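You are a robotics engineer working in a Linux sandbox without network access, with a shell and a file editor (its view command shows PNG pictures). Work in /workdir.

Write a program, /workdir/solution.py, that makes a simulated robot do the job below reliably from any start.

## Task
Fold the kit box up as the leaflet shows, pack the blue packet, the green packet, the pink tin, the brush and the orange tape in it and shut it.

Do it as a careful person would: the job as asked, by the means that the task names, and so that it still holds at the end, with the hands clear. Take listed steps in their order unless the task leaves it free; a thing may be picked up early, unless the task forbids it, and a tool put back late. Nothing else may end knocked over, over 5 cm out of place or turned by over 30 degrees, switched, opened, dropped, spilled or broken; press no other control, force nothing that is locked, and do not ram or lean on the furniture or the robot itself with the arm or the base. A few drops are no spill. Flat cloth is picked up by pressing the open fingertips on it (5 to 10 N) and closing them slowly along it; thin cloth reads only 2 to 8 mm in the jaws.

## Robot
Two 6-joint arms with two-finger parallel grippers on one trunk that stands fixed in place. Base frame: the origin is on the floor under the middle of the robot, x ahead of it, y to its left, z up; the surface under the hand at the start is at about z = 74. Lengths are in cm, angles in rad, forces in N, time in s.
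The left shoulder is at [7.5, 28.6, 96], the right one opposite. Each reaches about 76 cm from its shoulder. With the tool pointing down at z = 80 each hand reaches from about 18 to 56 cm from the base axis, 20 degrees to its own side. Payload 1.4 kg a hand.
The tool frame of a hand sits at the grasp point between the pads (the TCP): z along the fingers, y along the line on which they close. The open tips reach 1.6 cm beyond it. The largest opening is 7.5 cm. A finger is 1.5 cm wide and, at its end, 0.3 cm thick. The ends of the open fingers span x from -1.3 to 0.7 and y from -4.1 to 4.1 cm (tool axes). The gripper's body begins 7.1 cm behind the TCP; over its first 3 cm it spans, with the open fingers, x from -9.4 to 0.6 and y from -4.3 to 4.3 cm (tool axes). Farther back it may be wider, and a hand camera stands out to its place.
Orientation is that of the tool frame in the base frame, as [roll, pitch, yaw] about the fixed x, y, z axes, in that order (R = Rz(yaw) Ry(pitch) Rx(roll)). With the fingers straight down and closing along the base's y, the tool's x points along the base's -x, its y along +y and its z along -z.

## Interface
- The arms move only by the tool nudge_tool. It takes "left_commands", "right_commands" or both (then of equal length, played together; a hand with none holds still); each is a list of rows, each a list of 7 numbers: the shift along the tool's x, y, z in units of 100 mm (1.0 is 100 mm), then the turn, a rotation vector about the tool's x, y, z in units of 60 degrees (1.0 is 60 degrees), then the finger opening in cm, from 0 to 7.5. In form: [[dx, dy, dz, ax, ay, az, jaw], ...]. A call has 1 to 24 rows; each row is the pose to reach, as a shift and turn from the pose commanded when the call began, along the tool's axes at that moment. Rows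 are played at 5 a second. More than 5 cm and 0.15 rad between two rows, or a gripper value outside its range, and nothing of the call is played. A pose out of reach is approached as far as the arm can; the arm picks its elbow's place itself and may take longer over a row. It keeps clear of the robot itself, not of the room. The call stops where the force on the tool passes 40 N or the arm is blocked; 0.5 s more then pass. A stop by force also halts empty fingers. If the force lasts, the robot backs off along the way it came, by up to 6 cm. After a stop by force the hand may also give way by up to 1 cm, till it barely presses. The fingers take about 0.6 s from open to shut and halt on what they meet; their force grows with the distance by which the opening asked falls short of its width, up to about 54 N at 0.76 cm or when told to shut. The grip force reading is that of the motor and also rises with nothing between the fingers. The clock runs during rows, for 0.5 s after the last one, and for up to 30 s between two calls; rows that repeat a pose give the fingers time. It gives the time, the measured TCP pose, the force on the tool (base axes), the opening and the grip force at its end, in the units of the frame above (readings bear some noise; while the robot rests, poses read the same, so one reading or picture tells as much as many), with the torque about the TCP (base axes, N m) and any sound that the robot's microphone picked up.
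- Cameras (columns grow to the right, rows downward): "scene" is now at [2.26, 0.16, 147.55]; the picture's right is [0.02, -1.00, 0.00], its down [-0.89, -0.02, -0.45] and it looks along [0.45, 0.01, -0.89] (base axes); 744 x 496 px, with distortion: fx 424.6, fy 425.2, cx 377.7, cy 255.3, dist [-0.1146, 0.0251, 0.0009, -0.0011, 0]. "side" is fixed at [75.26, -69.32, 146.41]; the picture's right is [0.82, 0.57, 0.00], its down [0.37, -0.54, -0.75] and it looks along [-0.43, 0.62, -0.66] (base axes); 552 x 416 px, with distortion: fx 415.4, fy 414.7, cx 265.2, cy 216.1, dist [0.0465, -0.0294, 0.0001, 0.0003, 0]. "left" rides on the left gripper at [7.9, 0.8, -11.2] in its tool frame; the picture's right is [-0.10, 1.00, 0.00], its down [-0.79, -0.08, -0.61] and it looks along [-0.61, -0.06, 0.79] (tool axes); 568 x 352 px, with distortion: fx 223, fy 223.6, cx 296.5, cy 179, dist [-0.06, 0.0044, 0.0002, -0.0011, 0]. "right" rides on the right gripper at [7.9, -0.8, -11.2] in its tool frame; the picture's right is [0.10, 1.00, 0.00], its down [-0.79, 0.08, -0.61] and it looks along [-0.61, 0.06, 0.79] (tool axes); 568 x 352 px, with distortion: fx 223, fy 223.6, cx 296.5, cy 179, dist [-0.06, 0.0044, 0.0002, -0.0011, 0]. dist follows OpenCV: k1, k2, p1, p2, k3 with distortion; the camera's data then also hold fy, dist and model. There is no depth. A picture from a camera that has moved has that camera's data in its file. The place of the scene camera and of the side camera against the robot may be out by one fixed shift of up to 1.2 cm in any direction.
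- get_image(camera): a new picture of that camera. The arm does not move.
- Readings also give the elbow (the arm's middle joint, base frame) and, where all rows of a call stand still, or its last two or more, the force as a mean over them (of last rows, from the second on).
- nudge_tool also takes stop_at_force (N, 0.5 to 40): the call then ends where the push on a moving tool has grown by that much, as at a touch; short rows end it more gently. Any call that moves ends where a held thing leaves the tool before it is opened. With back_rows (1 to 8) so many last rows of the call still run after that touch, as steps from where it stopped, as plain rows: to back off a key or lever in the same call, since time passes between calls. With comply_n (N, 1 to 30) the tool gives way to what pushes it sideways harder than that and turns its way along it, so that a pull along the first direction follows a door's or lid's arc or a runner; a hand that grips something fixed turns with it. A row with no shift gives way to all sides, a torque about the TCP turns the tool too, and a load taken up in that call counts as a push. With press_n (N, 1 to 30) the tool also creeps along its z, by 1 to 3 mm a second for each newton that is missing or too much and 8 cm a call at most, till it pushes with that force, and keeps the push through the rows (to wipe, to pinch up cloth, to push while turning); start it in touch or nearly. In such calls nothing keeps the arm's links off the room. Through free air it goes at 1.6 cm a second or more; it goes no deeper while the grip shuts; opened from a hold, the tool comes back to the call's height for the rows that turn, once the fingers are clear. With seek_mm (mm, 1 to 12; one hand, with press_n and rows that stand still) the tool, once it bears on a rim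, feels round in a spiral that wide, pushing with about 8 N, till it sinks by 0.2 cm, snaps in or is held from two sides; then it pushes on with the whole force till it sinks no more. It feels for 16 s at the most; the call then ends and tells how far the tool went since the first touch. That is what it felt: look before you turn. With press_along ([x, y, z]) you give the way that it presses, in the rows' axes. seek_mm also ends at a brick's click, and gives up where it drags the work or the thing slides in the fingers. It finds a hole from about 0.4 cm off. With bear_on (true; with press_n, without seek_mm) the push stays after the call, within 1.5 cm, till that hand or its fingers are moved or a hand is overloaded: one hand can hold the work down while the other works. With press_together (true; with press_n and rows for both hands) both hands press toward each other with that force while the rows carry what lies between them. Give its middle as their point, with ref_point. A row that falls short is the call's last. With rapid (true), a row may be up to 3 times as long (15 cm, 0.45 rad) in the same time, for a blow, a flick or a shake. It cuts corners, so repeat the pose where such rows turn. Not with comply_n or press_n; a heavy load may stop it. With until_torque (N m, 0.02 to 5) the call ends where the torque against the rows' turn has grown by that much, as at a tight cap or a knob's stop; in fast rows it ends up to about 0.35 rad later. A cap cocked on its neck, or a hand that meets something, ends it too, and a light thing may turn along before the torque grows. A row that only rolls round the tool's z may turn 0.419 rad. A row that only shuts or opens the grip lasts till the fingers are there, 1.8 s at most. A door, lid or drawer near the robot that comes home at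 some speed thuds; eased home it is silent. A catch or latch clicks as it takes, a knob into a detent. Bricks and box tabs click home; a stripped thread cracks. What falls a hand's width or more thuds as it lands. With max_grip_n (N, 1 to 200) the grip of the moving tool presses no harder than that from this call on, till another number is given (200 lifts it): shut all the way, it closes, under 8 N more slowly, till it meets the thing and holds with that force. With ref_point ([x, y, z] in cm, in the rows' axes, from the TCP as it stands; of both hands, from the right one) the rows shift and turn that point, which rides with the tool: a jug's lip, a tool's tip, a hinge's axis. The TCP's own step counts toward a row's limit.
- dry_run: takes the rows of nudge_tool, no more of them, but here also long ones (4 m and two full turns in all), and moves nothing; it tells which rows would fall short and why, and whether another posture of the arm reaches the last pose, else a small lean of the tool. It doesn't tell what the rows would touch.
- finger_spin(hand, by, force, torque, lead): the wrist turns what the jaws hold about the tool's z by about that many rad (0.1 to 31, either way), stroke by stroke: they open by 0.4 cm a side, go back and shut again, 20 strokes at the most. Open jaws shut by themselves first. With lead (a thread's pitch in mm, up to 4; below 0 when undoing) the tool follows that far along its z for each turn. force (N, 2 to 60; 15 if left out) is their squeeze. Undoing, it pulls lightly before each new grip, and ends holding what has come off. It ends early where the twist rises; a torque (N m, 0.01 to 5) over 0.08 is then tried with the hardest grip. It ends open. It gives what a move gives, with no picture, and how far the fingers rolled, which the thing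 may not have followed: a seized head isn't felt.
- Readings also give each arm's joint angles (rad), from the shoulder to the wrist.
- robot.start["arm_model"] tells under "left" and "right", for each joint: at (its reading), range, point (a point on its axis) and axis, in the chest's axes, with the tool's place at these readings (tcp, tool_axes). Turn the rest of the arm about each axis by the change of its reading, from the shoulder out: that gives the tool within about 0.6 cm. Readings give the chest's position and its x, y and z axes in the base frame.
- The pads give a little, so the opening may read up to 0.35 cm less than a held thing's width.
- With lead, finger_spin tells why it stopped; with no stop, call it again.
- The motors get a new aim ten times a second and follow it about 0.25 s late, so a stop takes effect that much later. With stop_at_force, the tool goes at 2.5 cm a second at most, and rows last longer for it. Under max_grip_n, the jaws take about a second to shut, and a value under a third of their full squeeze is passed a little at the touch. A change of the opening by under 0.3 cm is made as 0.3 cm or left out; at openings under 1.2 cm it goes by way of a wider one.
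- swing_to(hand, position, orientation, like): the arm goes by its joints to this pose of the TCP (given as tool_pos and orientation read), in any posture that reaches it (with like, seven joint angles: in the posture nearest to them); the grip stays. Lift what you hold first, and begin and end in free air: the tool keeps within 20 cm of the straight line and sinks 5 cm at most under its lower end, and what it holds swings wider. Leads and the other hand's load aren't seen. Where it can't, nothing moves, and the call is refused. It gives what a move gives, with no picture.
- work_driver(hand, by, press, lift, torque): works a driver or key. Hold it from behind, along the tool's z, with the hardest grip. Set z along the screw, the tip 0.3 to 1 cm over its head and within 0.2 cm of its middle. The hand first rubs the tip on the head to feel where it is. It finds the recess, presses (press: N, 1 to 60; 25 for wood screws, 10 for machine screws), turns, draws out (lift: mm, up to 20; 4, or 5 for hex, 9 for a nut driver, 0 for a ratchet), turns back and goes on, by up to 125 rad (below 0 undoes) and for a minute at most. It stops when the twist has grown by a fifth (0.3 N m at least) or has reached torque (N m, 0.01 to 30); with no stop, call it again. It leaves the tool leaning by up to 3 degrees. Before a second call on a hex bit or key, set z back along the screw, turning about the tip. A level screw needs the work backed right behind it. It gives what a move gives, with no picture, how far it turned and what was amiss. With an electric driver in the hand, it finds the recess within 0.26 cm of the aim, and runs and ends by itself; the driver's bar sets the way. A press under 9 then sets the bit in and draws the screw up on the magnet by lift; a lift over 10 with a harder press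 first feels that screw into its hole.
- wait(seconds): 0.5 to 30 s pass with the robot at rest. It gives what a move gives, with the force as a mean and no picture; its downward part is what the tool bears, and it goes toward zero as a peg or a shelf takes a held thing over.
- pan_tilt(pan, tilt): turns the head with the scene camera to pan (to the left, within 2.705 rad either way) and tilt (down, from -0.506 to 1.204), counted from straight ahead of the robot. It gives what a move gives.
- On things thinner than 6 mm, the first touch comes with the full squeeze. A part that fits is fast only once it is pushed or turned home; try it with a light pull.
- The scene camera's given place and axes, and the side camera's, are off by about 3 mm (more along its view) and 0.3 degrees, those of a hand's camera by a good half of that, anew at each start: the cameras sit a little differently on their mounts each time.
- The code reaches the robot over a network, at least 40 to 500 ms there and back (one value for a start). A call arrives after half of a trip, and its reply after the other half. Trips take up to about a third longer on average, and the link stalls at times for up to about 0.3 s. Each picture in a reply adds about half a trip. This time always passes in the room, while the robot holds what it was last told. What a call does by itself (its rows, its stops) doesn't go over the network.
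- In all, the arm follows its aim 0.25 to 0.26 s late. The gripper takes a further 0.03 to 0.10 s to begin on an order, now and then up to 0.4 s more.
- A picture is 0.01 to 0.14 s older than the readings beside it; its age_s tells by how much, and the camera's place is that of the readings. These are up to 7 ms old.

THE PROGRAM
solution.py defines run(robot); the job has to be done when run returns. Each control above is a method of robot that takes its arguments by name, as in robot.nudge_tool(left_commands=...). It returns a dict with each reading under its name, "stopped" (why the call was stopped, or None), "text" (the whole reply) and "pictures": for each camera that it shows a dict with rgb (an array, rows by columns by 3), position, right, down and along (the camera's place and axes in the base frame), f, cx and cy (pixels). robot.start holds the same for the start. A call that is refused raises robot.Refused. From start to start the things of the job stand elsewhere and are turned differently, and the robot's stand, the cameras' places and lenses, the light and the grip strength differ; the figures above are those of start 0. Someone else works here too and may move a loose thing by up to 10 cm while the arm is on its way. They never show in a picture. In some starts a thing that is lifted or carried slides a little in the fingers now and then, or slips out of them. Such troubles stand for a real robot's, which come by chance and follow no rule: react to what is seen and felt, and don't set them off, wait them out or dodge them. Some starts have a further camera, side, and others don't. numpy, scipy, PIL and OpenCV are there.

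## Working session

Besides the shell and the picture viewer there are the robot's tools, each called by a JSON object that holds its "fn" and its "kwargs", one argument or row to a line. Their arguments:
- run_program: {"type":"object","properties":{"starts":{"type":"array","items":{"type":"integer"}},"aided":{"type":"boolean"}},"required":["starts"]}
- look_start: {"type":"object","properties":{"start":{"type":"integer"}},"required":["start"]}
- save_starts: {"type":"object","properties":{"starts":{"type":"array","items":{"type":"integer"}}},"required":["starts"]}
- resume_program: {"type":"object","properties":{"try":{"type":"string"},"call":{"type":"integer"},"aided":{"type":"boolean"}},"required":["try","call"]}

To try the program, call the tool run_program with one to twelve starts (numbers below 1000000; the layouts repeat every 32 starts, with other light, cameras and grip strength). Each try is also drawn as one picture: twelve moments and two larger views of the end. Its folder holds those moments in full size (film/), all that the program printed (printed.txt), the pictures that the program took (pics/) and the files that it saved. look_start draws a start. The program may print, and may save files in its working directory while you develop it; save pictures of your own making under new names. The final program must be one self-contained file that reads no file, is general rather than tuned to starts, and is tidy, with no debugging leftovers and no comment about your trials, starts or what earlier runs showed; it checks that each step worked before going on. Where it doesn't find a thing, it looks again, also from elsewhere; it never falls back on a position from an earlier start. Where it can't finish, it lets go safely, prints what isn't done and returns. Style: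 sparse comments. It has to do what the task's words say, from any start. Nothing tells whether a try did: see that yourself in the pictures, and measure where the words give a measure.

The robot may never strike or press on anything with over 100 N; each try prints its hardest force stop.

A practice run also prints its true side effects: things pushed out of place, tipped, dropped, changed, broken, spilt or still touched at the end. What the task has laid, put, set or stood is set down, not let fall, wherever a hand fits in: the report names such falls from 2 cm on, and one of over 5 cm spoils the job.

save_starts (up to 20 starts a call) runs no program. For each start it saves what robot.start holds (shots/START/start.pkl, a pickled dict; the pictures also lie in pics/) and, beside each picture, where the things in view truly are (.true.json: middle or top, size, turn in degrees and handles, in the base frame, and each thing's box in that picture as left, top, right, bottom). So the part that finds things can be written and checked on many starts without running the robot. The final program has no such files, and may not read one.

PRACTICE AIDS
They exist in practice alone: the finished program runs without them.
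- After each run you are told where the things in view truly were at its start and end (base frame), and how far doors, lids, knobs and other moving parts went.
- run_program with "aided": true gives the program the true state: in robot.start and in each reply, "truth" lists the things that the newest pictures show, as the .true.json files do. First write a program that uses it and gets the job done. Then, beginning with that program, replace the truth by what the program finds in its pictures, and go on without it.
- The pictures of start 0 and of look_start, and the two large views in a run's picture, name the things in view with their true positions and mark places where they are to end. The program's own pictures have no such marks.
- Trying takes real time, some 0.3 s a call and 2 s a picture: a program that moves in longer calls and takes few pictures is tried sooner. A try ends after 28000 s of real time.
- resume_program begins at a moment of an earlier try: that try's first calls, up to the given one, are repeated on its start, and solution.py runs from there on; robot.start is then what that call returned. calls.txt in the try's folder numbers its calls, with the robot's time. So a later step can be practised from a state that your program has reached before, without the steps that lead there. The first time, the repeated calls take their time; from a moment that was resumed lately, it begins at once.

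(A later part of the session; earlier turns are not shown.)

```bash
cd /workdir; cat src/a_base.py src/b_reach.py src/c_arm.py src/d_box.py
```

```text
import numpy as np
import cv2
from scipy.spatial.transform import Rotation

DEG = np.pi / 180
EX, EY, EZ = np.eye(3)
HANDS = ('left', 'right')
OTHER = dict(left='right', right='left')
TABLE = 74.
TIP = np.array([0.05, 0., 1.6])


class Trouble(Exception):
    """A step that did not work."""


def vec(*a):
    return np.array(a, float)


def norm(v):
    return np.linalg.norm(v, axis=-1)


def unit(v):
    v = np.asarray(v, float)
    return v / norm(v)[..., None]


def dot(a, b):
    return (a * b).sum(-1)


def cross(a, b):
    a, b = np.asarray(a, float), np.asarray(b, float)
    return a[..., [1, 2, 0]] * b[..., [2, 0, 1]] - a[..., [2, 0, 1]] * b[..., [1, 2, 0]]


def along(amount, direction):
    return np.asarray(amount, float)[..., None] * direction


def turned(R, v):
    return (R @ np.asarray(v, float)[..., None])[..., 0]


def skew(a):
    return cross(np.eye(3), np.asarray(a, float)[..., None, :])


def spin(axis, angle):
    K, a = skew(axis), np.asarray(angle, float)[..., None, None]
    return np.eye(3) + np.sin(a) * K + (1 - np.cos(a)) * (K @ K)


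def rotv(v):
    v = np.asarray(v, float)
    if v.ndim == 1:
        return cv2.Rodrigues(v)[0]
    return spin(v / (norm(v)[..., None] + 1e-12), norm(v))


def logr(R):
    w = vec(R[2, 1] - R[1, 2], R[0, 2] - R[2, 0], R[1, 0] - R[0, 1]) / 2
    s, c = np.sqrt(w @ w), (R[0, 0] + R[1, 1] + R[2, 2] - 1) / 2
    if c < -0.9:
        return Rotation.from_matrix(R).as_rotvec()
    return w * (np.arctan2(s, c) / s if s > 1e-9 else 1.)


def frame(z, x):
    z, x = np.broadcast_arrays(unit(z), np.asarray(x, float))
    x = unit(x - along(dot(z, x), z))
    return np.stack([x, cross(z, x), z], -1)


def wrap(a, period=2 * np.pi):
    return (a + period / 2) % period - period / 2


def grid(*values):
    """Every combination of the values, one flat array for each."""
    return [a.ravel() for a in np.meshgrid(*[np.asarray(v, float) for v in values], indexing='ij')]


# ---------------------------------------------------------------- reach and clearance

LOW, HIGH = vec(-2.58, -1.54, .3, -1.54, .03, -2.06), vec(3.02, 2.06, 3.05, 1.54, 3.11, 2.06)
# x, y, z, radius, share of the jaw's opening in y
BALLS = np.array([[-4.4, 0, -12, 3.2, 0], [7.9, 0, -11.2, 2.2, 0], [3, 0, -12, 1, 0], [-4.4, 0, -16.7, 3.6, 0]] +
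                 [[x, y * s, z, r, k * s] for s in (1, -1) for x, y, z, r, k in
                  ((-1.2, 2.6, -8.6, 2.5, 0), (-7.6, 2.6, -8.6, 2.5, 0), (-1.3, .8, -2.8, 1.9, .5),
                   (-1.2, 1.3, -5.8, 2, .5), (-5.2, 1.3, -5.8, 2, .5))])
RADII = np.r_[BALLS[:, 3], 4.2, 4.5, 4, 4]
HULL = np.array([[7.9, 0, -11.2, 2.8, 0], [-4.4, 0, -16.7, 4, 0]] +
                [[x, y * s, z, r, k * s] for s in (1, -1) for x, y, z, r, k in
                 ((-9.4, 4.3, -7.1, 1, 0), (.6, 4.3, -7.1, 0, 0), (-8, 2.8, -5.8, .5, .5), (.7, 2.8, -5.8, 0, .5))])


def pitched(out, angle):
    return along(np.sin(angle), out) + along(np.cos(angle), EZ)


def on_hand(table, tip, R, jaw):
    local = table[:, :3] - TIP + along(np.asarray(jaw)[..., None] * table[:, 4], EY)
    return tip[..., None, :] + local @ np.swapaxes(R, -1, -2)


def posture(side, tip, R):
    """Nominal joint angles, spare reach (cm) and points on the forearm for arrays of fingertip poses."""
    z, x = R[..., 2], R[..., 0]
    w = tip - 4.41 * x - 18.25 * z
    turn = np.arctan2(w[..., 1] - 30 * side, w[..., 0] - 6)
    out = along(np.cos(turn), EX) + along(np.sin(turn), EY)
    n = cross(EZ, out)
    pitch = np.arctan2(dot(z, out), z[..., 2]) % (2 * np.pi)
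    link = pitched(out, pitch)
    wrist, shoulder = w - 7.39 * link, vec(6, 30 * side, 96) + 2 * out
    a, b = dot(wrist - shoulder, out), wrist[..., 2] - 96
    d = np.hypot(a, b)
    bend = np.arccos(np.clip((d * d - 26.4 ** 2 - 25.22 ** 2) / (2 * 26.4 * 25.22), -1, 1))
    lift = np.arctan2(a, b) - np.arctan2(25.22 * np.sin(bend), 26.4 + 25.22 * np.cos(bend))
    inward = cross(n, link)
    q = np.stack([-side * turn, lift, bend + .242, pitch - lift - bend - .242,
                  np.pi / 2 + side * np.arcsin(np.clip(dot(z, n), -1, 1)),
                  -side * np.arctan2(dot(cross(inward, x), z), dot(inward, x))], -1)
    spare = np.minimum(51.3 - d, 20 * np.minimum(q - LOW, HIGH - q).min(-1))
    elbow = shoulder + 26.4 * pitched(out, lift)
    return q, spare, np.stack([w - 5 * inward] + [wrist + (elbow - wrist) * t for t in (0, .25, .5, 1)], -2)


def tip_pose(side, q):
    """The inverse of posture."""
    turn, lift, bend, pitch, yaw, roll = np.moveaxis(q, -1, 0)
    out = along(np.cos(turn), EX) + along(-side * np.sin(turn), EY)
    n, link = cross(EZ, out), pitched(out, lift + bend + pitch)
    z = along(np.sin(yaw), link) - along(side * np.cos(yaw), n)
    x = turned(spin(z, -side * roll), cross(n, link))
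    w = vec(6, 30 * side, 96) + 2 * out + 26.4 * pitched(out, lift) + 25.22 * pitched(out, lift + bend - .242) + 7.39 * link
    return w + 4.41 * x + 18.25 * z, frame(z, x)


def covering(tip, R, jaw, forearm):
    return np.concatenate([on_hand(BALLS, tip, R, jaw), forearm[..., :4, :]], -2)


def plate_gap(balls):
    return (np.hypot(np.maximum(balls[..., 0] - 16, 0), np.maximum(balls[..., 2] - 90, 0)) - RADII).min(-1) - 1


def arm_gap(balls, others):
    """Gap between arrays of covered arms and one list of covered arms."""
    others, radii = others.reshape(-1, 3), np.resize(RADII, others.size // 3)
    square = dot(balls, balls)[..., None] + dot(others, others) - 2 * balls @ others.T
    return ((np.sqrt(np.maximum(square, 0)) - radii).min(-1) - RADII).min(-1)


def floor_gap(tip, R, jaw):
    return (on_hand(HULL, tip, R, jaw)[..., 2] - HULL[:, 3]).min(-1) - TABLE


def hand_gap(tip, R, jaw, points):
    """A lower bound of the distance from the hand to the nearest of the points."""
    x, y, z = np.moveaxis((points - tip[..., None, :]) @ R, -1, 0)
    y, back = abs(y), -z
    wide = y - np.asarray(jaw)[..., None] / 2
    finger = np.maximum.reduce([x - .65, (-x - .65 - back) * .71, -x - 8, -wide, (wide - .3 - .34 * back) * .95, z, back - 8.7])
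    body = np.maximum.reduce([x - .6, -x - 9.4, y - 4.3, 8.7 - back, back - 22])
    camera = np.maximum.reduce([x - 10.2, -x, y - 2.8, 10.4 - back, back - 15.5])
    return np.minimum(np.minimum(finger, body), camera).min(-1, initial=99.)


def strained(tip, R, force):
    """Roughly the pose to command so that the fingertips push with that force; and the wrist's twist."""
    lever = R @ vec(4.41, 0, 21.1)
    twist = cross(lever, force) / 900
    return tip + cross(twist, lever) + .2 * force, rotv(twist) @ R, norm(twist)


def leanings(limit, step=10, rolls=24):
    """Tool orientations that point down within so many degrees."""
    a, b, roll = grid(*[np.arange(-limit, limit + 1, step)] * 2, np.arange(rolls) * 2 * np.pi / rolls)
    return (rotv((along(a, EX) + along(b, EY)) * DEG) @ spin(EZ, roll) @ frame(-EZ, -EX))[np.hypot(a, b) <= limit + 3]


def key(tip, R, jaw=0., force=(0, 0, 0), moment=(0, 0, 0)):
    """A waypoint: fingertip pose, opening and the push that the hand is to exert there."""
    return [np.asarray(v, float) for v in (tip, R, jaw, force, moment)]


class Stroke:
    """Alternative runs of waypoints, as arrays over (alternative, waypoint)."""

    def __init__(self, keys, cost=0., end=0., **traits):
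        shapes = ((3,), (3, 3), (), (3,), (3,))
        n = np.broadcast_shapes((1,), *[v.shape[:v.ndim - len(s)] for k in keys for v, s in zip(k, shapes)])
        self.tip, self.R, self.jaw, self.force, self.moment = (
            np.stack([np.broadcast_to(k[i], n + s) for k in keys], 1) for i, s in enumerate(shapes))
        self.cost, self.end, self.index = np.zeros(n) + cost, np.zeros(n) + end, np.arange(n[0])
        self.__dict__.update(traits)

    def only(self, chosen):
        new = Stroke.__new__(Stroke)
        new.__dict__ = {name: v[chosen] for name, v in self.__dict__.items()}
        return new

    def moved(self, R, t):
        new = self.only(slice(None))
        new.tip, new.R, new.force, new.moment = self.tip @ R.T + t, R @ self.R, self.force @ R.T, self.moment @ R.T
        return new

    def keys(self, i=0):
        return [key(*k) for k in zip(self.tip[i], self.R[i], self.jaw[i], self.force[i], self.moment[i])]

    def balls(self, side):
        poses = (self.tip, self.R), strained(self.tip, self.R, self.force)[:2]
        return np.concatenate([covering(tip, R, self.jaw, posture(side, tip, R)[2]) for tip, R in poses], 1)


# ---------------------------------------------------------------- arms

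JOINTS = [0, 1, 3, 4, 5, 6]
STIFF = vec(80, 80, 80, 10, 10, 10)                      # N m / rad
DRAG, LOAD_DRAG = vec(.42, .42, .36, .11, .115, .115), 0.15
FLEX = vec(.04, .04, .03, .42, .35, .35) * DEG           # rad / N m, beyond the encoders
PLAY = vec(.16, .07, .02, .03, .08, .06) * DEG


class Arm:
    """Kinematics of one arm and a model of its soft joints."""

    def __init__(self, name, start):
        m, chest = start['arm_model'][name], np.array(start['chest position'])
        self.name, self.side = name, 1 if name == 'left' else -1
        self.q0 = np.array(m['at'])[JOINTS]
        self.lo, self.hi = np.array(m['range'])[JOINTS].T
        self.points = np.array(m['point'])[JOINTS] + chest
        self.axes = np.array([unit(m['axis'][j]) for j in JOINTS])
        self.gens = [(skew(a), skew(a) @ skew(a)) for a in self.axes]
        self.p0 = np.array(m['tcp']) + chest
        self.R0 = Rotation.from_matrix(np.array(m['tool_axes']).T).as_matrix()
        self.offset = np.zeros(6)
        self.read(start)
        self.cmd = self.q.copy()
        self.aim = self.fk(self.q)[:2]
        self.jaw = self.width
        self.rub = np.zeros(6)
        self.force = np.zeros(6)
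        self.goal = None
        self.way = self.q.copy()
        self.lost = False

    def fk(self, q):
        R, t = np.eye(3), np.zeros(3)
        P, A = np.empty((6, 3)), np.empty((6, 3))
        d = q - self.q0
        s, c = np.sin(d), 1 - np.cos(d)
        for i, (K, KK) in enumerate(self.gens):
            P[i], A[i] = R @ self.points[i] + t, R @ self.axes[i]
            R = R + R @ (s[i] * K + c[i] * KK)
            t = P[i] - R @ self.points[i]
        return R @ self.p0 + t, R @ self.R0, P, A

    def ik(self, p, R, q, steps=40):
        """Joint angles for a TCP pose, and what is left of the error in cm."""
        q = np.array(q, float)
        for _ in range(steps):
            pc, Rc, P, A = self.fk(q)
            e = np.concatenate([p - pc, 20 * logr(R @ Rc.T)])
            if e @ e < 1e-5:
                break
            J = np.vstack([cross(A, pc - P).T, 20 * A.T])
            d = np.linalg.solve(J.T @ J + np.eye(6) * min(4., .05 + e @ e), J.T @ e)
            new = np.clip(q + d * min(1., .5 / max(abs(d).max(), 1e-9)), self.lo, self.hi)
            if abs(new - q).max() < 1e-5:
                break
            q = new
        return q, float(np.sqrt(e @ e))

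    def read(self, reply):
        p = np.array(reply[self.name + '_tool_pos'])
        R = Rotation.from_euler('xyz', reply[self.name + '_orientation']).as_matrix()
        self.q = self.ik(p, R, np.array(reply[self.name + '_joint angles'])[JOINTS])[0]
        self.width, self.squeeze = reply[self.name + '_grip_width'], reply[self.name + '_finger_force']

    def planned(self):
        p, R = self.fk(self.way)[:2]
        return p + R @ TIP, R

    def balls(self):
        poses = self.planned(), (self.aim[0] + self.aim[1] @ TIP, self.aim[1])
        return np.array([covering(tip, R, self.jaw, posture(self.side, tip, R)[2]) for tip, R in poses])

    def lose_track(self):
        self.cmd, self.aim, self.goal = self.q.copy(), self.fk(self.q)[:2], None
        self.force = np.zeros(6)
        self.way, self.lost = self.true_q(), True

    def torques(self, q, force):
        """Joint torques of the arm's weight and of a push by the tool."""
        p, R, P, A = self.fk(q)
        mass = vec(0, 1.2, 1., .45, .35, .6) * 9.8
        at = np.array([P[0], (P[1] + P[2]) / 2, (P[2] + P[3]) / 2, P[4], P[5], p + R @ vec(-4, 0, -8)])
        moment = np.cumsum((mass[:, None] * at)[::-1], 0)[::-1] - np.cumsum(mass[::-1])[::-1, None] * P
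        weight = (cross(moment, -EZ) * A).sum(1) / 100
        return weight, (cross(A, p + R @ TIP - P) @ force[:3] + A @ force[3:]) / 100

    def hidden(self, q, force, rub):
        """True joint angles minus read ones."""
        weight, push = self.torques(q, force)
        return self.offset + FLEX * (weight - push) - PLAY * rub

    def true_q(self):
        return self.q + self.hidden(self.q, self.force, self.rub)

    def pose(self):
        p, R = self.fk(self.true_q())[:2]
        return p + R @ TIP, R

    def lag(self):
        """Joint torques that the motors exert beyond the arm's weight."""
        return (self.cmd - self.q) * STIFF

    def felt(self):
        """The push of the tool, as the joints' deflection shows it."""
        p, R, P, A = self.fk(self.q)
        weight, push = self.torques(self.q, self.force)
        drag = DRAG + LOAD_DRAG * abs(push - weight)
        J = cross(A, p + R @ TIP - P) / 100 / drag[:, None]
        return np.linalg.lstsq(J, self.lag() / drag - self.rub, rcond=None)[0]

    def commands(self, track):
        """Motor aims for a list of (true joint angles, push): deflection and friction are added in."""
        out, last, rub = [], self.q if self.goal is None else self.goal, self.rub
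        for theta, force in track:
            weight, push = self.torques(theta, force)
            q = theta - self.offset - FLEX * (weight - push)
            rub = np.clip(rub + (q - last) / (0.12 * DEG), -1, 1)
            last = q
            drag = DRAG + LOAD_DRAG * abs(push - weight)
            out.append(np.clip(q + PLAY * rub + (push + rub * drag) / STIFF, self.lo + .004, self.hi - .004))
        self.rub, self.goal, self.force, self.way = rub, last, np.array(track[-1][1], float), track[-1][0]
        return out


# ---------------------------------------------------------------- the box

# Box frame: u across, v from the front wall toward the lid, z up from the table.
CARD = .3


def sprung(angle):
    """Where a crease comes to rest after it was folded so far."""
    return .6 * (angle - 20)


def both_sides(half):
    return half + [(-u, v) for u, v in half[::-1]]


def panel_table():
    """name: parent, middle of the crease, outward direction, outline; all as the blank lies flat."""
    table = {
        'base': (None, (0, 0), (0, 1), both_sides([(10.15, -9.15), (10.15, 9.15)])),
        'front': ('base', (0, -9.15), (0, -1), both_sides([(10.2, -14.2), (10.2, -9.15)])),
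        'top': ('front', (0, -14.2), (0, -1), both_sides([(9.85, -14.9), (9.85, -14.2)])),
        'inner': ('top', (0, -14.9), (0, -1), both_sides([(9.55, -19.82), (9.85, -14.9)])),
        'back': ('base', (0, 9.15), (0, 1), both_sides([(10.2, 9.15), (10.2, 14.2)])),
        'lid': ('back', (0, 14.2), (0, 1), both_sides([(9.7, 14.2), (9.7, 31.55)])),
        'flap': ('lid', (0, 31.55), (0, 1), both_sides([(9.4, 31.55), (8.15, 35.92)]))}
    ear = [(10.5, 8.8), (15.05, 8.8), (15.05, 12.8), (13.9, 14.7), (10.5, 14.7)]
    wing = [(9.7, 15.), (11.6, 16.05), (13.1, 18.), (14.05, 19.6), (14.05, 29.5), (9.7, 31.05)]
    for s, tag in ((1, '+'), (-1, '-')):
        def mirrored(points, t=1):
            return [(s * u, t * v) for u, v in points][::s * t]
        table['side' + tag] = 'base', (10.15 * s, 0), (s, 0), mirrored([(10.15, -8.8), (15.2, -8.8), (15.2, 8.8), (10.15, 8.8)])
        table['front ear' + tag] = 'side' + tag, (12.8 * s, -8.8), (0, -1), mirrored(ear, -1)
        table['back ear' + tag] = 'side' + tag, (12.8 * s, 8.8), (0, 1), mirrored(ear)
        table['wing' + tag] = 'lid', (9.7 * s, 24.5), (s, 0), mirrored(wing)
    return table


class Panel:
    def __init__(self, parent, crease, out, outline):
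        self.parent, self.crease, self.out = parent, vec(*crease, CARD / 2), vec(*out, 0)
        self.axis = cross(self.out, EZ)
        self.corners = np.array([(u, v, CARD / 2) for u, v in outline])
        self.length = ((self.corners - self.crease) @ self.out).max()
        self.rim = np.vstack([np.linspace(a, b, int(norm(b - a) / 1.2) + 1, endpoint=False)
                              for a, b in zip(self.corners, np.roll(self.corners, -1, 0))])


PANELS = {name: Panel(*row) for name, row in panel_table().items()}


def panel_frames(angle):
    """For each panel the motion (R, t) that takes it from lying flat to its place in the box frame."""
    frames = {'base': (np.eye(3), np.zeros(3))}
    for name, panel in PANELS.items():
        if panel.parent:
            Q, (R, t) = rotv(along(angle[name] * DEG, panel.axis)), frames[panel.parent]
            frames[name] = R @ Q, t + turned(R, panel.crease - Q @ panel.crease)
    return frames


def placement(pose):
    return rotv(EZ * pose[2]), vec(pose[0], pose[1], TABLE)


def family(name):
    return [name] + [n for child, panel in PANELS.items() if panel.parent == name for n in family(child)]


class Box:
    def __init__(self, pose):
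        self.pose = np.array(pose, float)
        self.angle = dict.fromkeys(PANELS, 0.)

    def angles(self):
        return np.array([list(self.angle.values())])

    def rims(self, skip=(), **angles):
        """Points on the panels' outlines, in the box frame."""
        frames = panel_frames({**self.angle, **angles})
        return np.vstack([PANELS[n].rim[:0 if n in skip else None] @ R.T + t for n, (R, t) in frames.items()])

    def raised(self, skip=(), **angles):
        points = self.rims(skip, **angles)
        return points[points[:, 2] > 1.2]

    def world(self, points, pose=None):
        R, t = placement(self.pose if pose is None else pose)
        return points @ R.T + t

    def local(self, points):
        R, t = placement(self.pose)
        return (points - t) @ R
```

```bash
cd /workdir; cat src/d_view.py src/d_room.py
```

```text
# ---------------------------------------------------------------- pictures

CAMERAS = ('scene', 'left', 'right')
TONES = np.array([(0, 0), (.17, -.27), (-.24, -.15)])    # grey, card, table, as log(red / green), log(blue / green)
SHROUD = np.vstack([BALLS + vec(0, 0, 0, .9, 0)] + [[0, .3 * s, 0, 2.1, .5 * s] for s in (1, -1)] + [[-4.4, 0, -8.6, 4.2, 0]])


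def smooth(image, width):
    return cv2.GaussianBlur(np.asarray(image, np.float32), (0, 0), width)


def pick(image, pixels):
    """The picture's values at an array of pixels; nil outside it."""
    flat = np.zeros((-(-pixels[..., 0].size // 2048) * 2048 or 2048, 2), np.float32)
    flat[:pixels[..., 0].size] = pixels.reshape(-1, 2)
    values = cv2.remap(image, flat.reshape(-1, 2048, 2), None, cv2.INTER_LINEAR).reshape(len(flat), -1)
    return values[:pixels[..., 0].size].reshape(pixels.shape[:-1] + image.shape[2:])


def search(score, crowd, jitter, random, rounds=7):
    """The parameters with the highest score, bred from a first crowd of guesses."""
    for k in range(rounds):
        scores = score(crowd)
        elite = crowd[np.argsort(-scores)[:12]]
        crowd = np.vstack([elite[:3], np.repeat(elite, 10, 0) + jitter * .65 ** k * random.normal(size=(10 * len(elite), len(elite[0])))])
    return elite[0], scores.max()


class View:
    """A picture as maps of brightness and of likeness to card and table, and where its camera was."""

    def __init__(self, camera, picture, arms, tally, error):
        self.camera, self.arm, self.dist = camera, arms.get(camera), np.array(picture['dist'], float)
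        self.K = np.array([[picture['f'], 0, picture['cx']], [0, picture['fy'], picture['cy']], [0, 0, 1]])
        R = Rotation.from_matrix(np.c_[picture['right'], picture['down'], picture['along']]).as_matrix()
        p, Q = self.arm.fk(self.arm.q)[:2] if self.arm else (np.zeros(3), np.eye(3))
        self.mount = Q.T @ R, Q.T @ (picture['position'] - p)
        self.q = self.arm and self.arm.true_q() - self.arm.offset
        self.place(error)

        logs = np.log(smooth(picture['rgb'], .7) + 4)
        tone, light = logs[..., ::2] - logs[..., 1:2], logs.mean(2)
        tally += np.histogram2d(*tone[::3, ::3][light[::3, ::3] > 3].T, 160, [(-.8, .8)] * 2)[0]
        density, shifts = np.log(smooth(tally / tally.sum(), 2) + 2e-5), np.array(grid(*[np.arange(-.25, .25, .005)] * 2)).T
        cast = shifts[pick(density, (shifts[:, None] + TONES)[..., ::-1] * 100 + 79.5).sum(1).argmax()]
        self.tone = (tone - cast).astype(np.float32)
        card, table = np.moveaxis(self.tone @ np.linalg.inv(TONES[1:]), -1, 0)
        grey = smooth(card + table, 1) < .5
        odd = smooth(np.maximum.reduce([-card, -table, card + table - 1.2]), 1) > .7
        self.robot = cv2.dilate((self.shrouded(arms.values(), light.shape) & grey).astype(np.uint8), np.ones((3, 3))) > 0
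        clear = cv2.erode((~self.robot & ~odd).astype(np.uint8), np.ones((3, 3)), borderValue=0)
        self.maps = np.dstack([card.clip(0, 1), table.clip(0, 1), light, clear]).astype(np.float32)

    def place(self, error):
        """Set the camera's pose, given the errors of the arm's six joints and of the mount."""
        p, R, P, A = self.arm.fk(self.q + error[:6]) if self.arm else (np.zeros(3), np.eye(3), 0, np.zeros((6, 3)))
        self.R, self.C = R @ rotv(error[9:]) @ self.mount[0], p + R @ (self.mount[1] + error[6:9])
        self.twists = np.c_[np.r_[cross(A, self.C - P).T, A.T], np.kron(np.eye(2), R)]

    def pixels(self, points):
        x, y, z = np.moveaxis((points - self.C) @ self.R, -1, 0)
        x, y, (k1, k2, p1, p2, k3) = x / z.clip(.5), y / z.clip(.5), self.dist
        r = np.minimum(x * x + y * y, 3.5)
        g = 1 + r * (k1 + r * (k2 + r * k3)) + 9 * (z < 1)
        bent = np.stack([x * g + 2 * p1 * x * y + p2 * (r + 2 * x * x), y * g + p1 * (r + 2 * y * y) + 2 * p2 * x * y], -1)
        return bent * self.K[[0, 1], [0, 1]] + self.K[:2, 2]

    def shrouded(self, arms, shape):
        """The pixels that may show the robot."""
        balls = [np.linspace((11, -35, 87, 6.5), (11, 35, 87, 6.5), 19)]
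        for arm in arms:
            tip, R = arm.pose()
            balls.append(np.c_[on_hand(SHROUD, tip, R, arm.width), SHROUD[:, 3]])
            joints = np.vstack([tip + R @ vec(-4.4, 0, -18), posture(arm.side, tip, R)[2], vec(6, 30 * arm.side, 96)])
            if arm is not self.arm:
                balls.append(np.pad(np.linspace(joints[:-1], joints[1:], 5).reshape(-1, 3), ((0, 0), (0, 1)), constant_values=7.))
        balls = np.vstack(balls)
        middle, radius = (balls[:, :3] - self.C) @ self.R, balls[:, 3]
        spare = np.sqrt(np.maximum(dot(middle, middle) - radius ** 2, 0))
        row, column = grid(range(2, shape[0], 4), range(2, shape[1], 4))
        rays = unit(np.c_[cv2.undistortPoints(np.c_[column, row][:, None], self.K, self.dist)[:, 0], np.ones(len(row))])
        hit = ((rays @ middle.T > spare) & (spare > 2)).any(1).reshape(len(range(2, shape[0], 4)), -1)
        return cv2.resize(hit.astype(np.uint8), shape[::-1]) > 0

    def likeness(self, points, kind):
        """From -1 to 1, how much these points look like card (0) or table (1); nil where they are hidden."""
        values = pick(self.maps, self.pixels(points))
        return (2 * values[..., kind] - 1) * values[..., 3]


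def outline_samples():
    """Points on the panels' edges: panel, place, outward direction, whether it is a crease."""
    rows = []
    for i, (name, panel) in enumerate(PANELS.items()):
        hinged = [p for n, p in PANELS.items() if p.parent and name in (n, p.parent)]
        for a, b in zip(panel.corners, np.roll(panel.corners, -1, 0)):
            for share in np.linspace(0, 1, 2 * int(norm(b - a) / .75) + 1)[1::2]:
                p = a + (b - a) * share
                if not (name == 'inner' and p[1] < -19.8 and 3.6 < abs(p[0]) < 7.8):
                    rows.append((i, p, cross(unit(b - a), EZ), any(abs((p - h.crease) @ h.out) < .01 and np.ptp((h.corners - p) @ h.axis)
                                                                   >= 2 * abs(((h.corners - p) @ h.axis)).max() - np.ptp(h.corners @ h.axis)
                                                                   for h in hinged)))
    return [np.array(column) for column in zip(*rows)]


NAMES = list(PANELS)
OWNER, SPOT, OUTWARD, HINGED = outline_samples()
KIN = np.array([[other in family(name) for other in NAMES] for name in NAMES])
FENCES = np.array([np.resize([np.r_[n[:2], -n @ a] for a, b in zip(p.corners, np.roll(p.corners, -1, 0))
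                              for n in [cross(unit(b - a), EZ)]], (6, 3)).T for p in PANELS.values()], np.float32)


def stacked_frames(pose, angles):
    """All panels' motions into the base frame, for an array of sets of angles."""
    frames, (Q, s) = panel_frames(dict(zip(NAMES, angles.T))), placement(pose)
    R = np.stack([np.broadcast_to(R, (len(angles), 3, 3)) for R, t in frames.values()], 1)
    t = np.stack([np.broadcast_to(t, (len(angles), 3)) for R, t in frames.values()], 1)
    return Q @ R, t @ Q.T + s


def first_hit(R, t, origin, points):
    """At what share of the way to each point its ray first meets a panel; infinite if it meets none."""
    start = ((origin - t)[..., None, :] @ R).astype(np.float32)
    ray = (points - origin)[:, None].astype(np.float32) @ R.astype(np.float32)
    share = (CARD / 2 - start[..., 2]) / (ray[..., 2] + 1e-9)
    where = start + share[..., None] * ray
    where[..., 2] = 1
    return np.where(((where @ FENCES).max(-1) < 0) & (share > 0), share, np.inf).min(1)


class Outline:
    """The box's edges as a view would show them, for an array of sets of angles."""

    def __init__(self, view, pose, angles, chosen=slice(None)):
        frames, hinged = stacked_frames(pose, angles), HINGED[chosen]
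        R, t = (a[:, OWNER[chosen]] for a in frames)
        point, out, face = turned(R, SPOT[chosen]) + t, turned(R, OUTWARD[chosen]), R[..., 2]
        face = along(-np.sign(dot(face, point - view.C)) * np.where((dot(out, point - view.C) < 0) & ~hinged, -1, 1), face)
        self.view, self.point = view, point + CARD / 2 * face
        ray = self.point - view.C
        across = cross(unit(ray), cross(out, face))
        self.normal = along(np.sign(dot(across, out + face)), unit(across + 1e-9))
        self.scale = np.maximum(ray @ view.R[:, 2], .5 * norm(ray)) / view.K[0, 0]
        hit = first_hit(*frames, view.C, self.point + along(.32 + self.scale, self.normal))
        self.free, self.hinged = np.isinf(hit), hinged
        self.weight = ((hit - 1) * norm(ray) > -.7) * np.minimum(1, 1.3 * norm(across)) * (self.free | ~hinged | (abs(face[..., 2]) > .95))

    def evidence(self, reach):
        """For each edge point and each offset of up to so many pixels: log odds of the edge lying there."""
        first = self.view.pixels(self.point)
        step = self.view.pixels(self.point + along(self.scale, self.normal)) - first
        profile = pick(self.view.maps, first[..., None, :] + np.arange(-reach - 3., reach + 4)[:, None] * step[..., None, :])

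        def at(kind, *offsets):
            return np.mean([profile[..., 3 + k:2 * reach + 4 + k, kind] for k in offsets], 0)

        inside, outside = at(0, -3, -2, -1), at(0, 1, 2, 3)
        contour = 3.5 * (inside - outside) - 1.3
        contrast = np.maximum(abs(at(2, -1, -2) - at(2, 1, 2)), 1.5 * (np.minimum(at(2, -3), at(2, 1, 2)) - at(2, -1)))
        groove = np.minimum(at(2, -3), at(2, 3)) - at(2, 0)
        within = np.where(self.hinged[:, None], groove.clip(0, .12) * 8 - .15, 1.8 * np.tanh(4 * contrast) - .4)
        within -= 2 * (np.minimum(inside, at(0, 2, 3)) < .4)
        return np.where(self.free[..., None], contour, within).clip(-1.5) * at(3, -3, 0, 3) ** 4 * self.weight[..., None]

    def support(self, reach):
        return (self.evidence(reach) - .4 * np.linspace(-1, 1, 2 * reach + 1) ** 2 * self.weight[..., None]).max(-1).sum(-1)

    def offsets(self, reach):
        """How far out each edge is seen, in cm, and how clearly."""
        evidence = self.evidence(reach)[0]
        i = (evidence - .7 * np.linspace(-1, 1, 2 * reach + 1) ** 2).argmax(1).clip(1, 2 * reach - 1)
        a, b, c = (evidence[np.arange(len(i)), i + k] for k in (-1, 0, 1))
        return (i - reach + np.clip((a - c) / np.minimum(2 * (a - 2 * b + c), -1e-6), -.7, .7)) * self.scale[0], b

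# ---------------------------------------------------------------- the table and what is on it

# length, width, height of the coloured part, tone
ITEMS = {'blue packet': (8., 4.5, 1.8, (-.3, .45)), 'green packet': (6.5, 4., 1.8, (-.26, -1.)), 'pink tin': (4.6, 4.6, .5, (.6, .3)),
         'brush': (8., 3., 1.8, (.12, -.2)), 'orange tape': (5., 5., 1.8, (.58, -.8))}
CELL = .25
CHART = np.stack(np.meshgrid(np.arange(10, 112, CELL), np.arange(-76, 76, CELL), 0., indexing='ij'), -1)[:, :, 0]
SHEET, SLOPE = (42.5, 31.5), 75 * DEG                    # the leaflet on its stand


def disc(radius):
    return cv2.getStructuringElement(cv2.MORPH_ELLIPSE, (2 * int(radius / CELL) + 1,) * 2)


def opened(mask, radius):
    return cv2.morphologyEx(mask.astype(np.uint8), cv2.MORPH_OPEN, disc(radius))


def on_sheet(across, up):
    return along(across, EY) + along(up, vec(np.cos(SLOPE), 0, np.sin(SLOPE)))


def placed(points, poses):
    return points @ np.swapaxes(spin(EZ, poses[..., 2]), -1, -2) + (poses * vec(1, 1, 0) + TABLE * EZ)[..., None, :]


class Room:
    """The table's edges, the leaflet's pose and those of the items, as last seen."""

    def __init__(self):
        self.near, self.far, self.right, self.left = -99., 199., -199., 199.
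        self.leaflet, self.items, self.bare = None, {}, np.zeros(CHART.shape[:2], np.uint8)

    def survey(self, view, random):
        self.bare |= opened(view.likeness(CHART + TABLE * EZ, 1) > .3, 1.)
        count, labels, stats = cv2.connectedComponentsWithStats(self.bare)[:3]
        top = CHART[(stats[:, 4] > 1500)[labels] & (labels > 0)]
        if len(top) < 8000:
            return False
        (self.near, self.right, _), (self.far, self.left, _) = np.percentile(top, (.05, 99.95), axis=0)

        w, (across, up) = SHEET[0] / 2, grid(np.linspace(-1, 1, 15), (.4, 1.2, 3, 7, 12, 18))
        edge, rise = grid((-1, 1), np.arange(1, 14))
        paper = np.vstack([on_sheet(across * (w - .5), up), on_sheet(edge * (w - 1.3), rise)])
        around = np.vstack([on_sheet(across * w, 0) - along(up / 4 + .3, EX), on_sheet(edge * (w + .7), rise)])

        def score(poses):
            seen = view.likeness(placed(paper, poses), 1)
            beside = view.likeness(placed(around, poses), 1)
            return beside.clip(-.3).sum(1) - np.maximum(seen, 3 * seen).sum(1) - 999 * (poses[:, 0] > self.far - 10)

        crowd = random.uniform((self.near + 20, self.right + w, -.4), (self.far - 10, self.left - w, .4), (1500, 3))
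        pose, best = search(score, crowd, vec(1.5, 2, .06), random, 9)
        self.best = best
        if best > 150:
            self.leaflet = pose
        return self.leaflet is not None

    def spot(self, view, box):
        """The poses of the items that a view shows in full, on the table or on the card."""
        level = TABLE + .9
        pixels = view.pixels(CHART + level * EZ)
        tone, light, free = pick(view.tone, pixels), pick(view.maps, pixels)[..., 2], pick(np.float32(~view.robot), pixels) > .9

        def behind(shapes):
            mask = np.zeros(light.shape, np.uint8)
            for corners in shapes:
                shadow = view.C + along((view.C[2] - level) / np.maximum(view.C[2] - corners[:, 2], 1), corners - view.C)
                cv2.fillConvexPoly(mask, cv2.convexHull(np.round((shadow - CHART[0, 0])[:, 1::-1] / CELL).astype(np.int32)), 1)
            return cv2.dilate(mask, disc(.5)) > 0

        R, t = stacked_frames(box.pose, box.angles())
        card = behind(panel.corners @ R.T + t for panel, R, t in zip(PANELS.values(), R[0], t[0]))
        x, y = CHART[..., 0], CHART[..., 1]
        free &= ~behind([placed(on_sheet(*grid(vec(-.5, .5) * SHEET[0], (0, SHEET[1]))), self.leaflet)])
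        free &= (x > self.near - 4 * (norm(tone) > .35)) & (x < self.far) & (y > self.right) & (y < self.left)
        off_table, off_card = norm(tone - TONES[2]), norm(tone - 1.2 * TONES[1]) - .12
        dark = np.median(light[free & (off_table < .15)]) - light if (free & (off_table < .15)).any() else 0 * light
        contrast = np.where(card, np.maximum(np.minimum(off_table, off_card), dark - .9), off_table) * free
        thing = opened(contrast > .19, .6) > 0
        kind = norm(tone[..., None, :] - np.vstack([[item[3] for item in ITEMS.values()], TONES[2]])).argmin(-1)
        found = {}; self.misfit = {}; self.maps = contrast, dark
        for name in sorted(ITEMS, key=lambda name: name == 'brush'):
            length, width, height = ITEMS[name][:3]
            core = opened(thing & (kind == list(ITEMS).index(name)) & ((dark > .3) | (name != 'brush')), .3)
            count, labels = cv2.connectedComponents(cv2.dilate(core, disc(1.6)))
            sizes = np.bincount(labels[core > 0], minlength=count)
            for label in [k for k in np.argsort(-sizes)[:4] if sizes[k] * CELL ** 2 > .2 * length * width]:
                blob = thing & (labels == label)
                shape = cv2.morphologyEx(np.float32(blob & (contrast > .45 * np.percentile(contrast[blob], 70))), cv2.MORPH_CLOSE, disc(2.))
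                points = CHART[labels == label][:, :2]
                for z in (TABLE + 1.8 - height, TABLE + 1.8):
                    seen = view.C[:2] + (points - view.C[:2]) * (view.C[2] - level) / (view.C[2] - z)
                    points = points[pick(shape, (seen - CHART[0, 0, :2])[:, ::-1] / CELL) > .5]
                if len(points) < 50:
                    continue
                sides, axes = np.linalg.eigh(np.cov(points.T) * (16 if length == width else 12))
                misfit = self.misfit[name] = np.sqrt(abs(sides)) - (width, length)
                if abs(misfit).max() < 1.1:
                    found[name] = vec(*points.mean(0), np.arctan2(*axes[::-1, 1]))
                    thing &= ~blob
                    break
        return found

    def gap(self, balls):
        """The gap between covered arms and the leaflet or the wall beside the table."""
        gaps = self.left + 1 - balls[..., 1]
        if self.leaflet is not None:
            R, t = placement(self.leaflet)
            x, y, z = np.moveaxis((balls - t) @ R, -1, 0)
            beyond = np.stack([z * np.cos(SLOPE) - x * np.sin(SLOPE), abs(y) - SHEET[0] / 2, z - SHEET[1]], -1)
            gaps = np.minimum(gaps, norm(beyond.clip(0)) + np.minimum(beyond.max(-1), 0))
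        return (gaps - RADII).min(-1) - .5

    def footing(self, tip, force):
        """How well the table bears fingertips that press down."""
        return np.where(force[..., 2] < -5, 2 * (tip[..., 0] - self.near - 1), 9).min(-1)

    def rim_gap(self, points):
        """How far points are inside the table's edges and in front of the leaflet."""
        R, t = placement(self.leaflet)
        (x, y), (ahead, aside) = points.T[:2], ((points - t) @ R).T[:2]
        return np.minimum.reduce([x - self.near, self.left - y, y - self.right, np.maximum(-ahead, abs(aside) - SHEET[0] / 2)])

    def top(self, name, pose):
        """Points on an item's top."""
        length, width = ITEMS[name][:2]
        x, y = grid(*[np.linspace(-.5, .5, 5)] * 2)
        shrink = np.minimum(1, .5 / (np.hypot(x, y) + 1e-9)) if length == width else 1
        return placed(np.c_[x * length * shrink, y * width * shrink, 0 * x + 1.8], pose)

    def loose(self, skip=()):
        return np.vstack([self.top(name, pose) for name, pose in self.items.items() if name not in skip] + [np.zeros((0, 3))])

    def fit(self, rims, pose, contents):
        """How much room the box has to spare at a pose, on the table and among the things."""
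        low, loose = rims[rims[:, 2] < TABLE + 2.5][::2, :2], self.loose(contents)[:, :2]
        return min(self.rim_gap(np.maximum(rims, (self.near + 9, -999, 0))).min() - 1.5, rims[:, 0].mean() - self.near - 4,
                   pose[0] - self.near - (9 if contents else 5), norm(low[:, None] - loose).min(initial=9) - .8)
```

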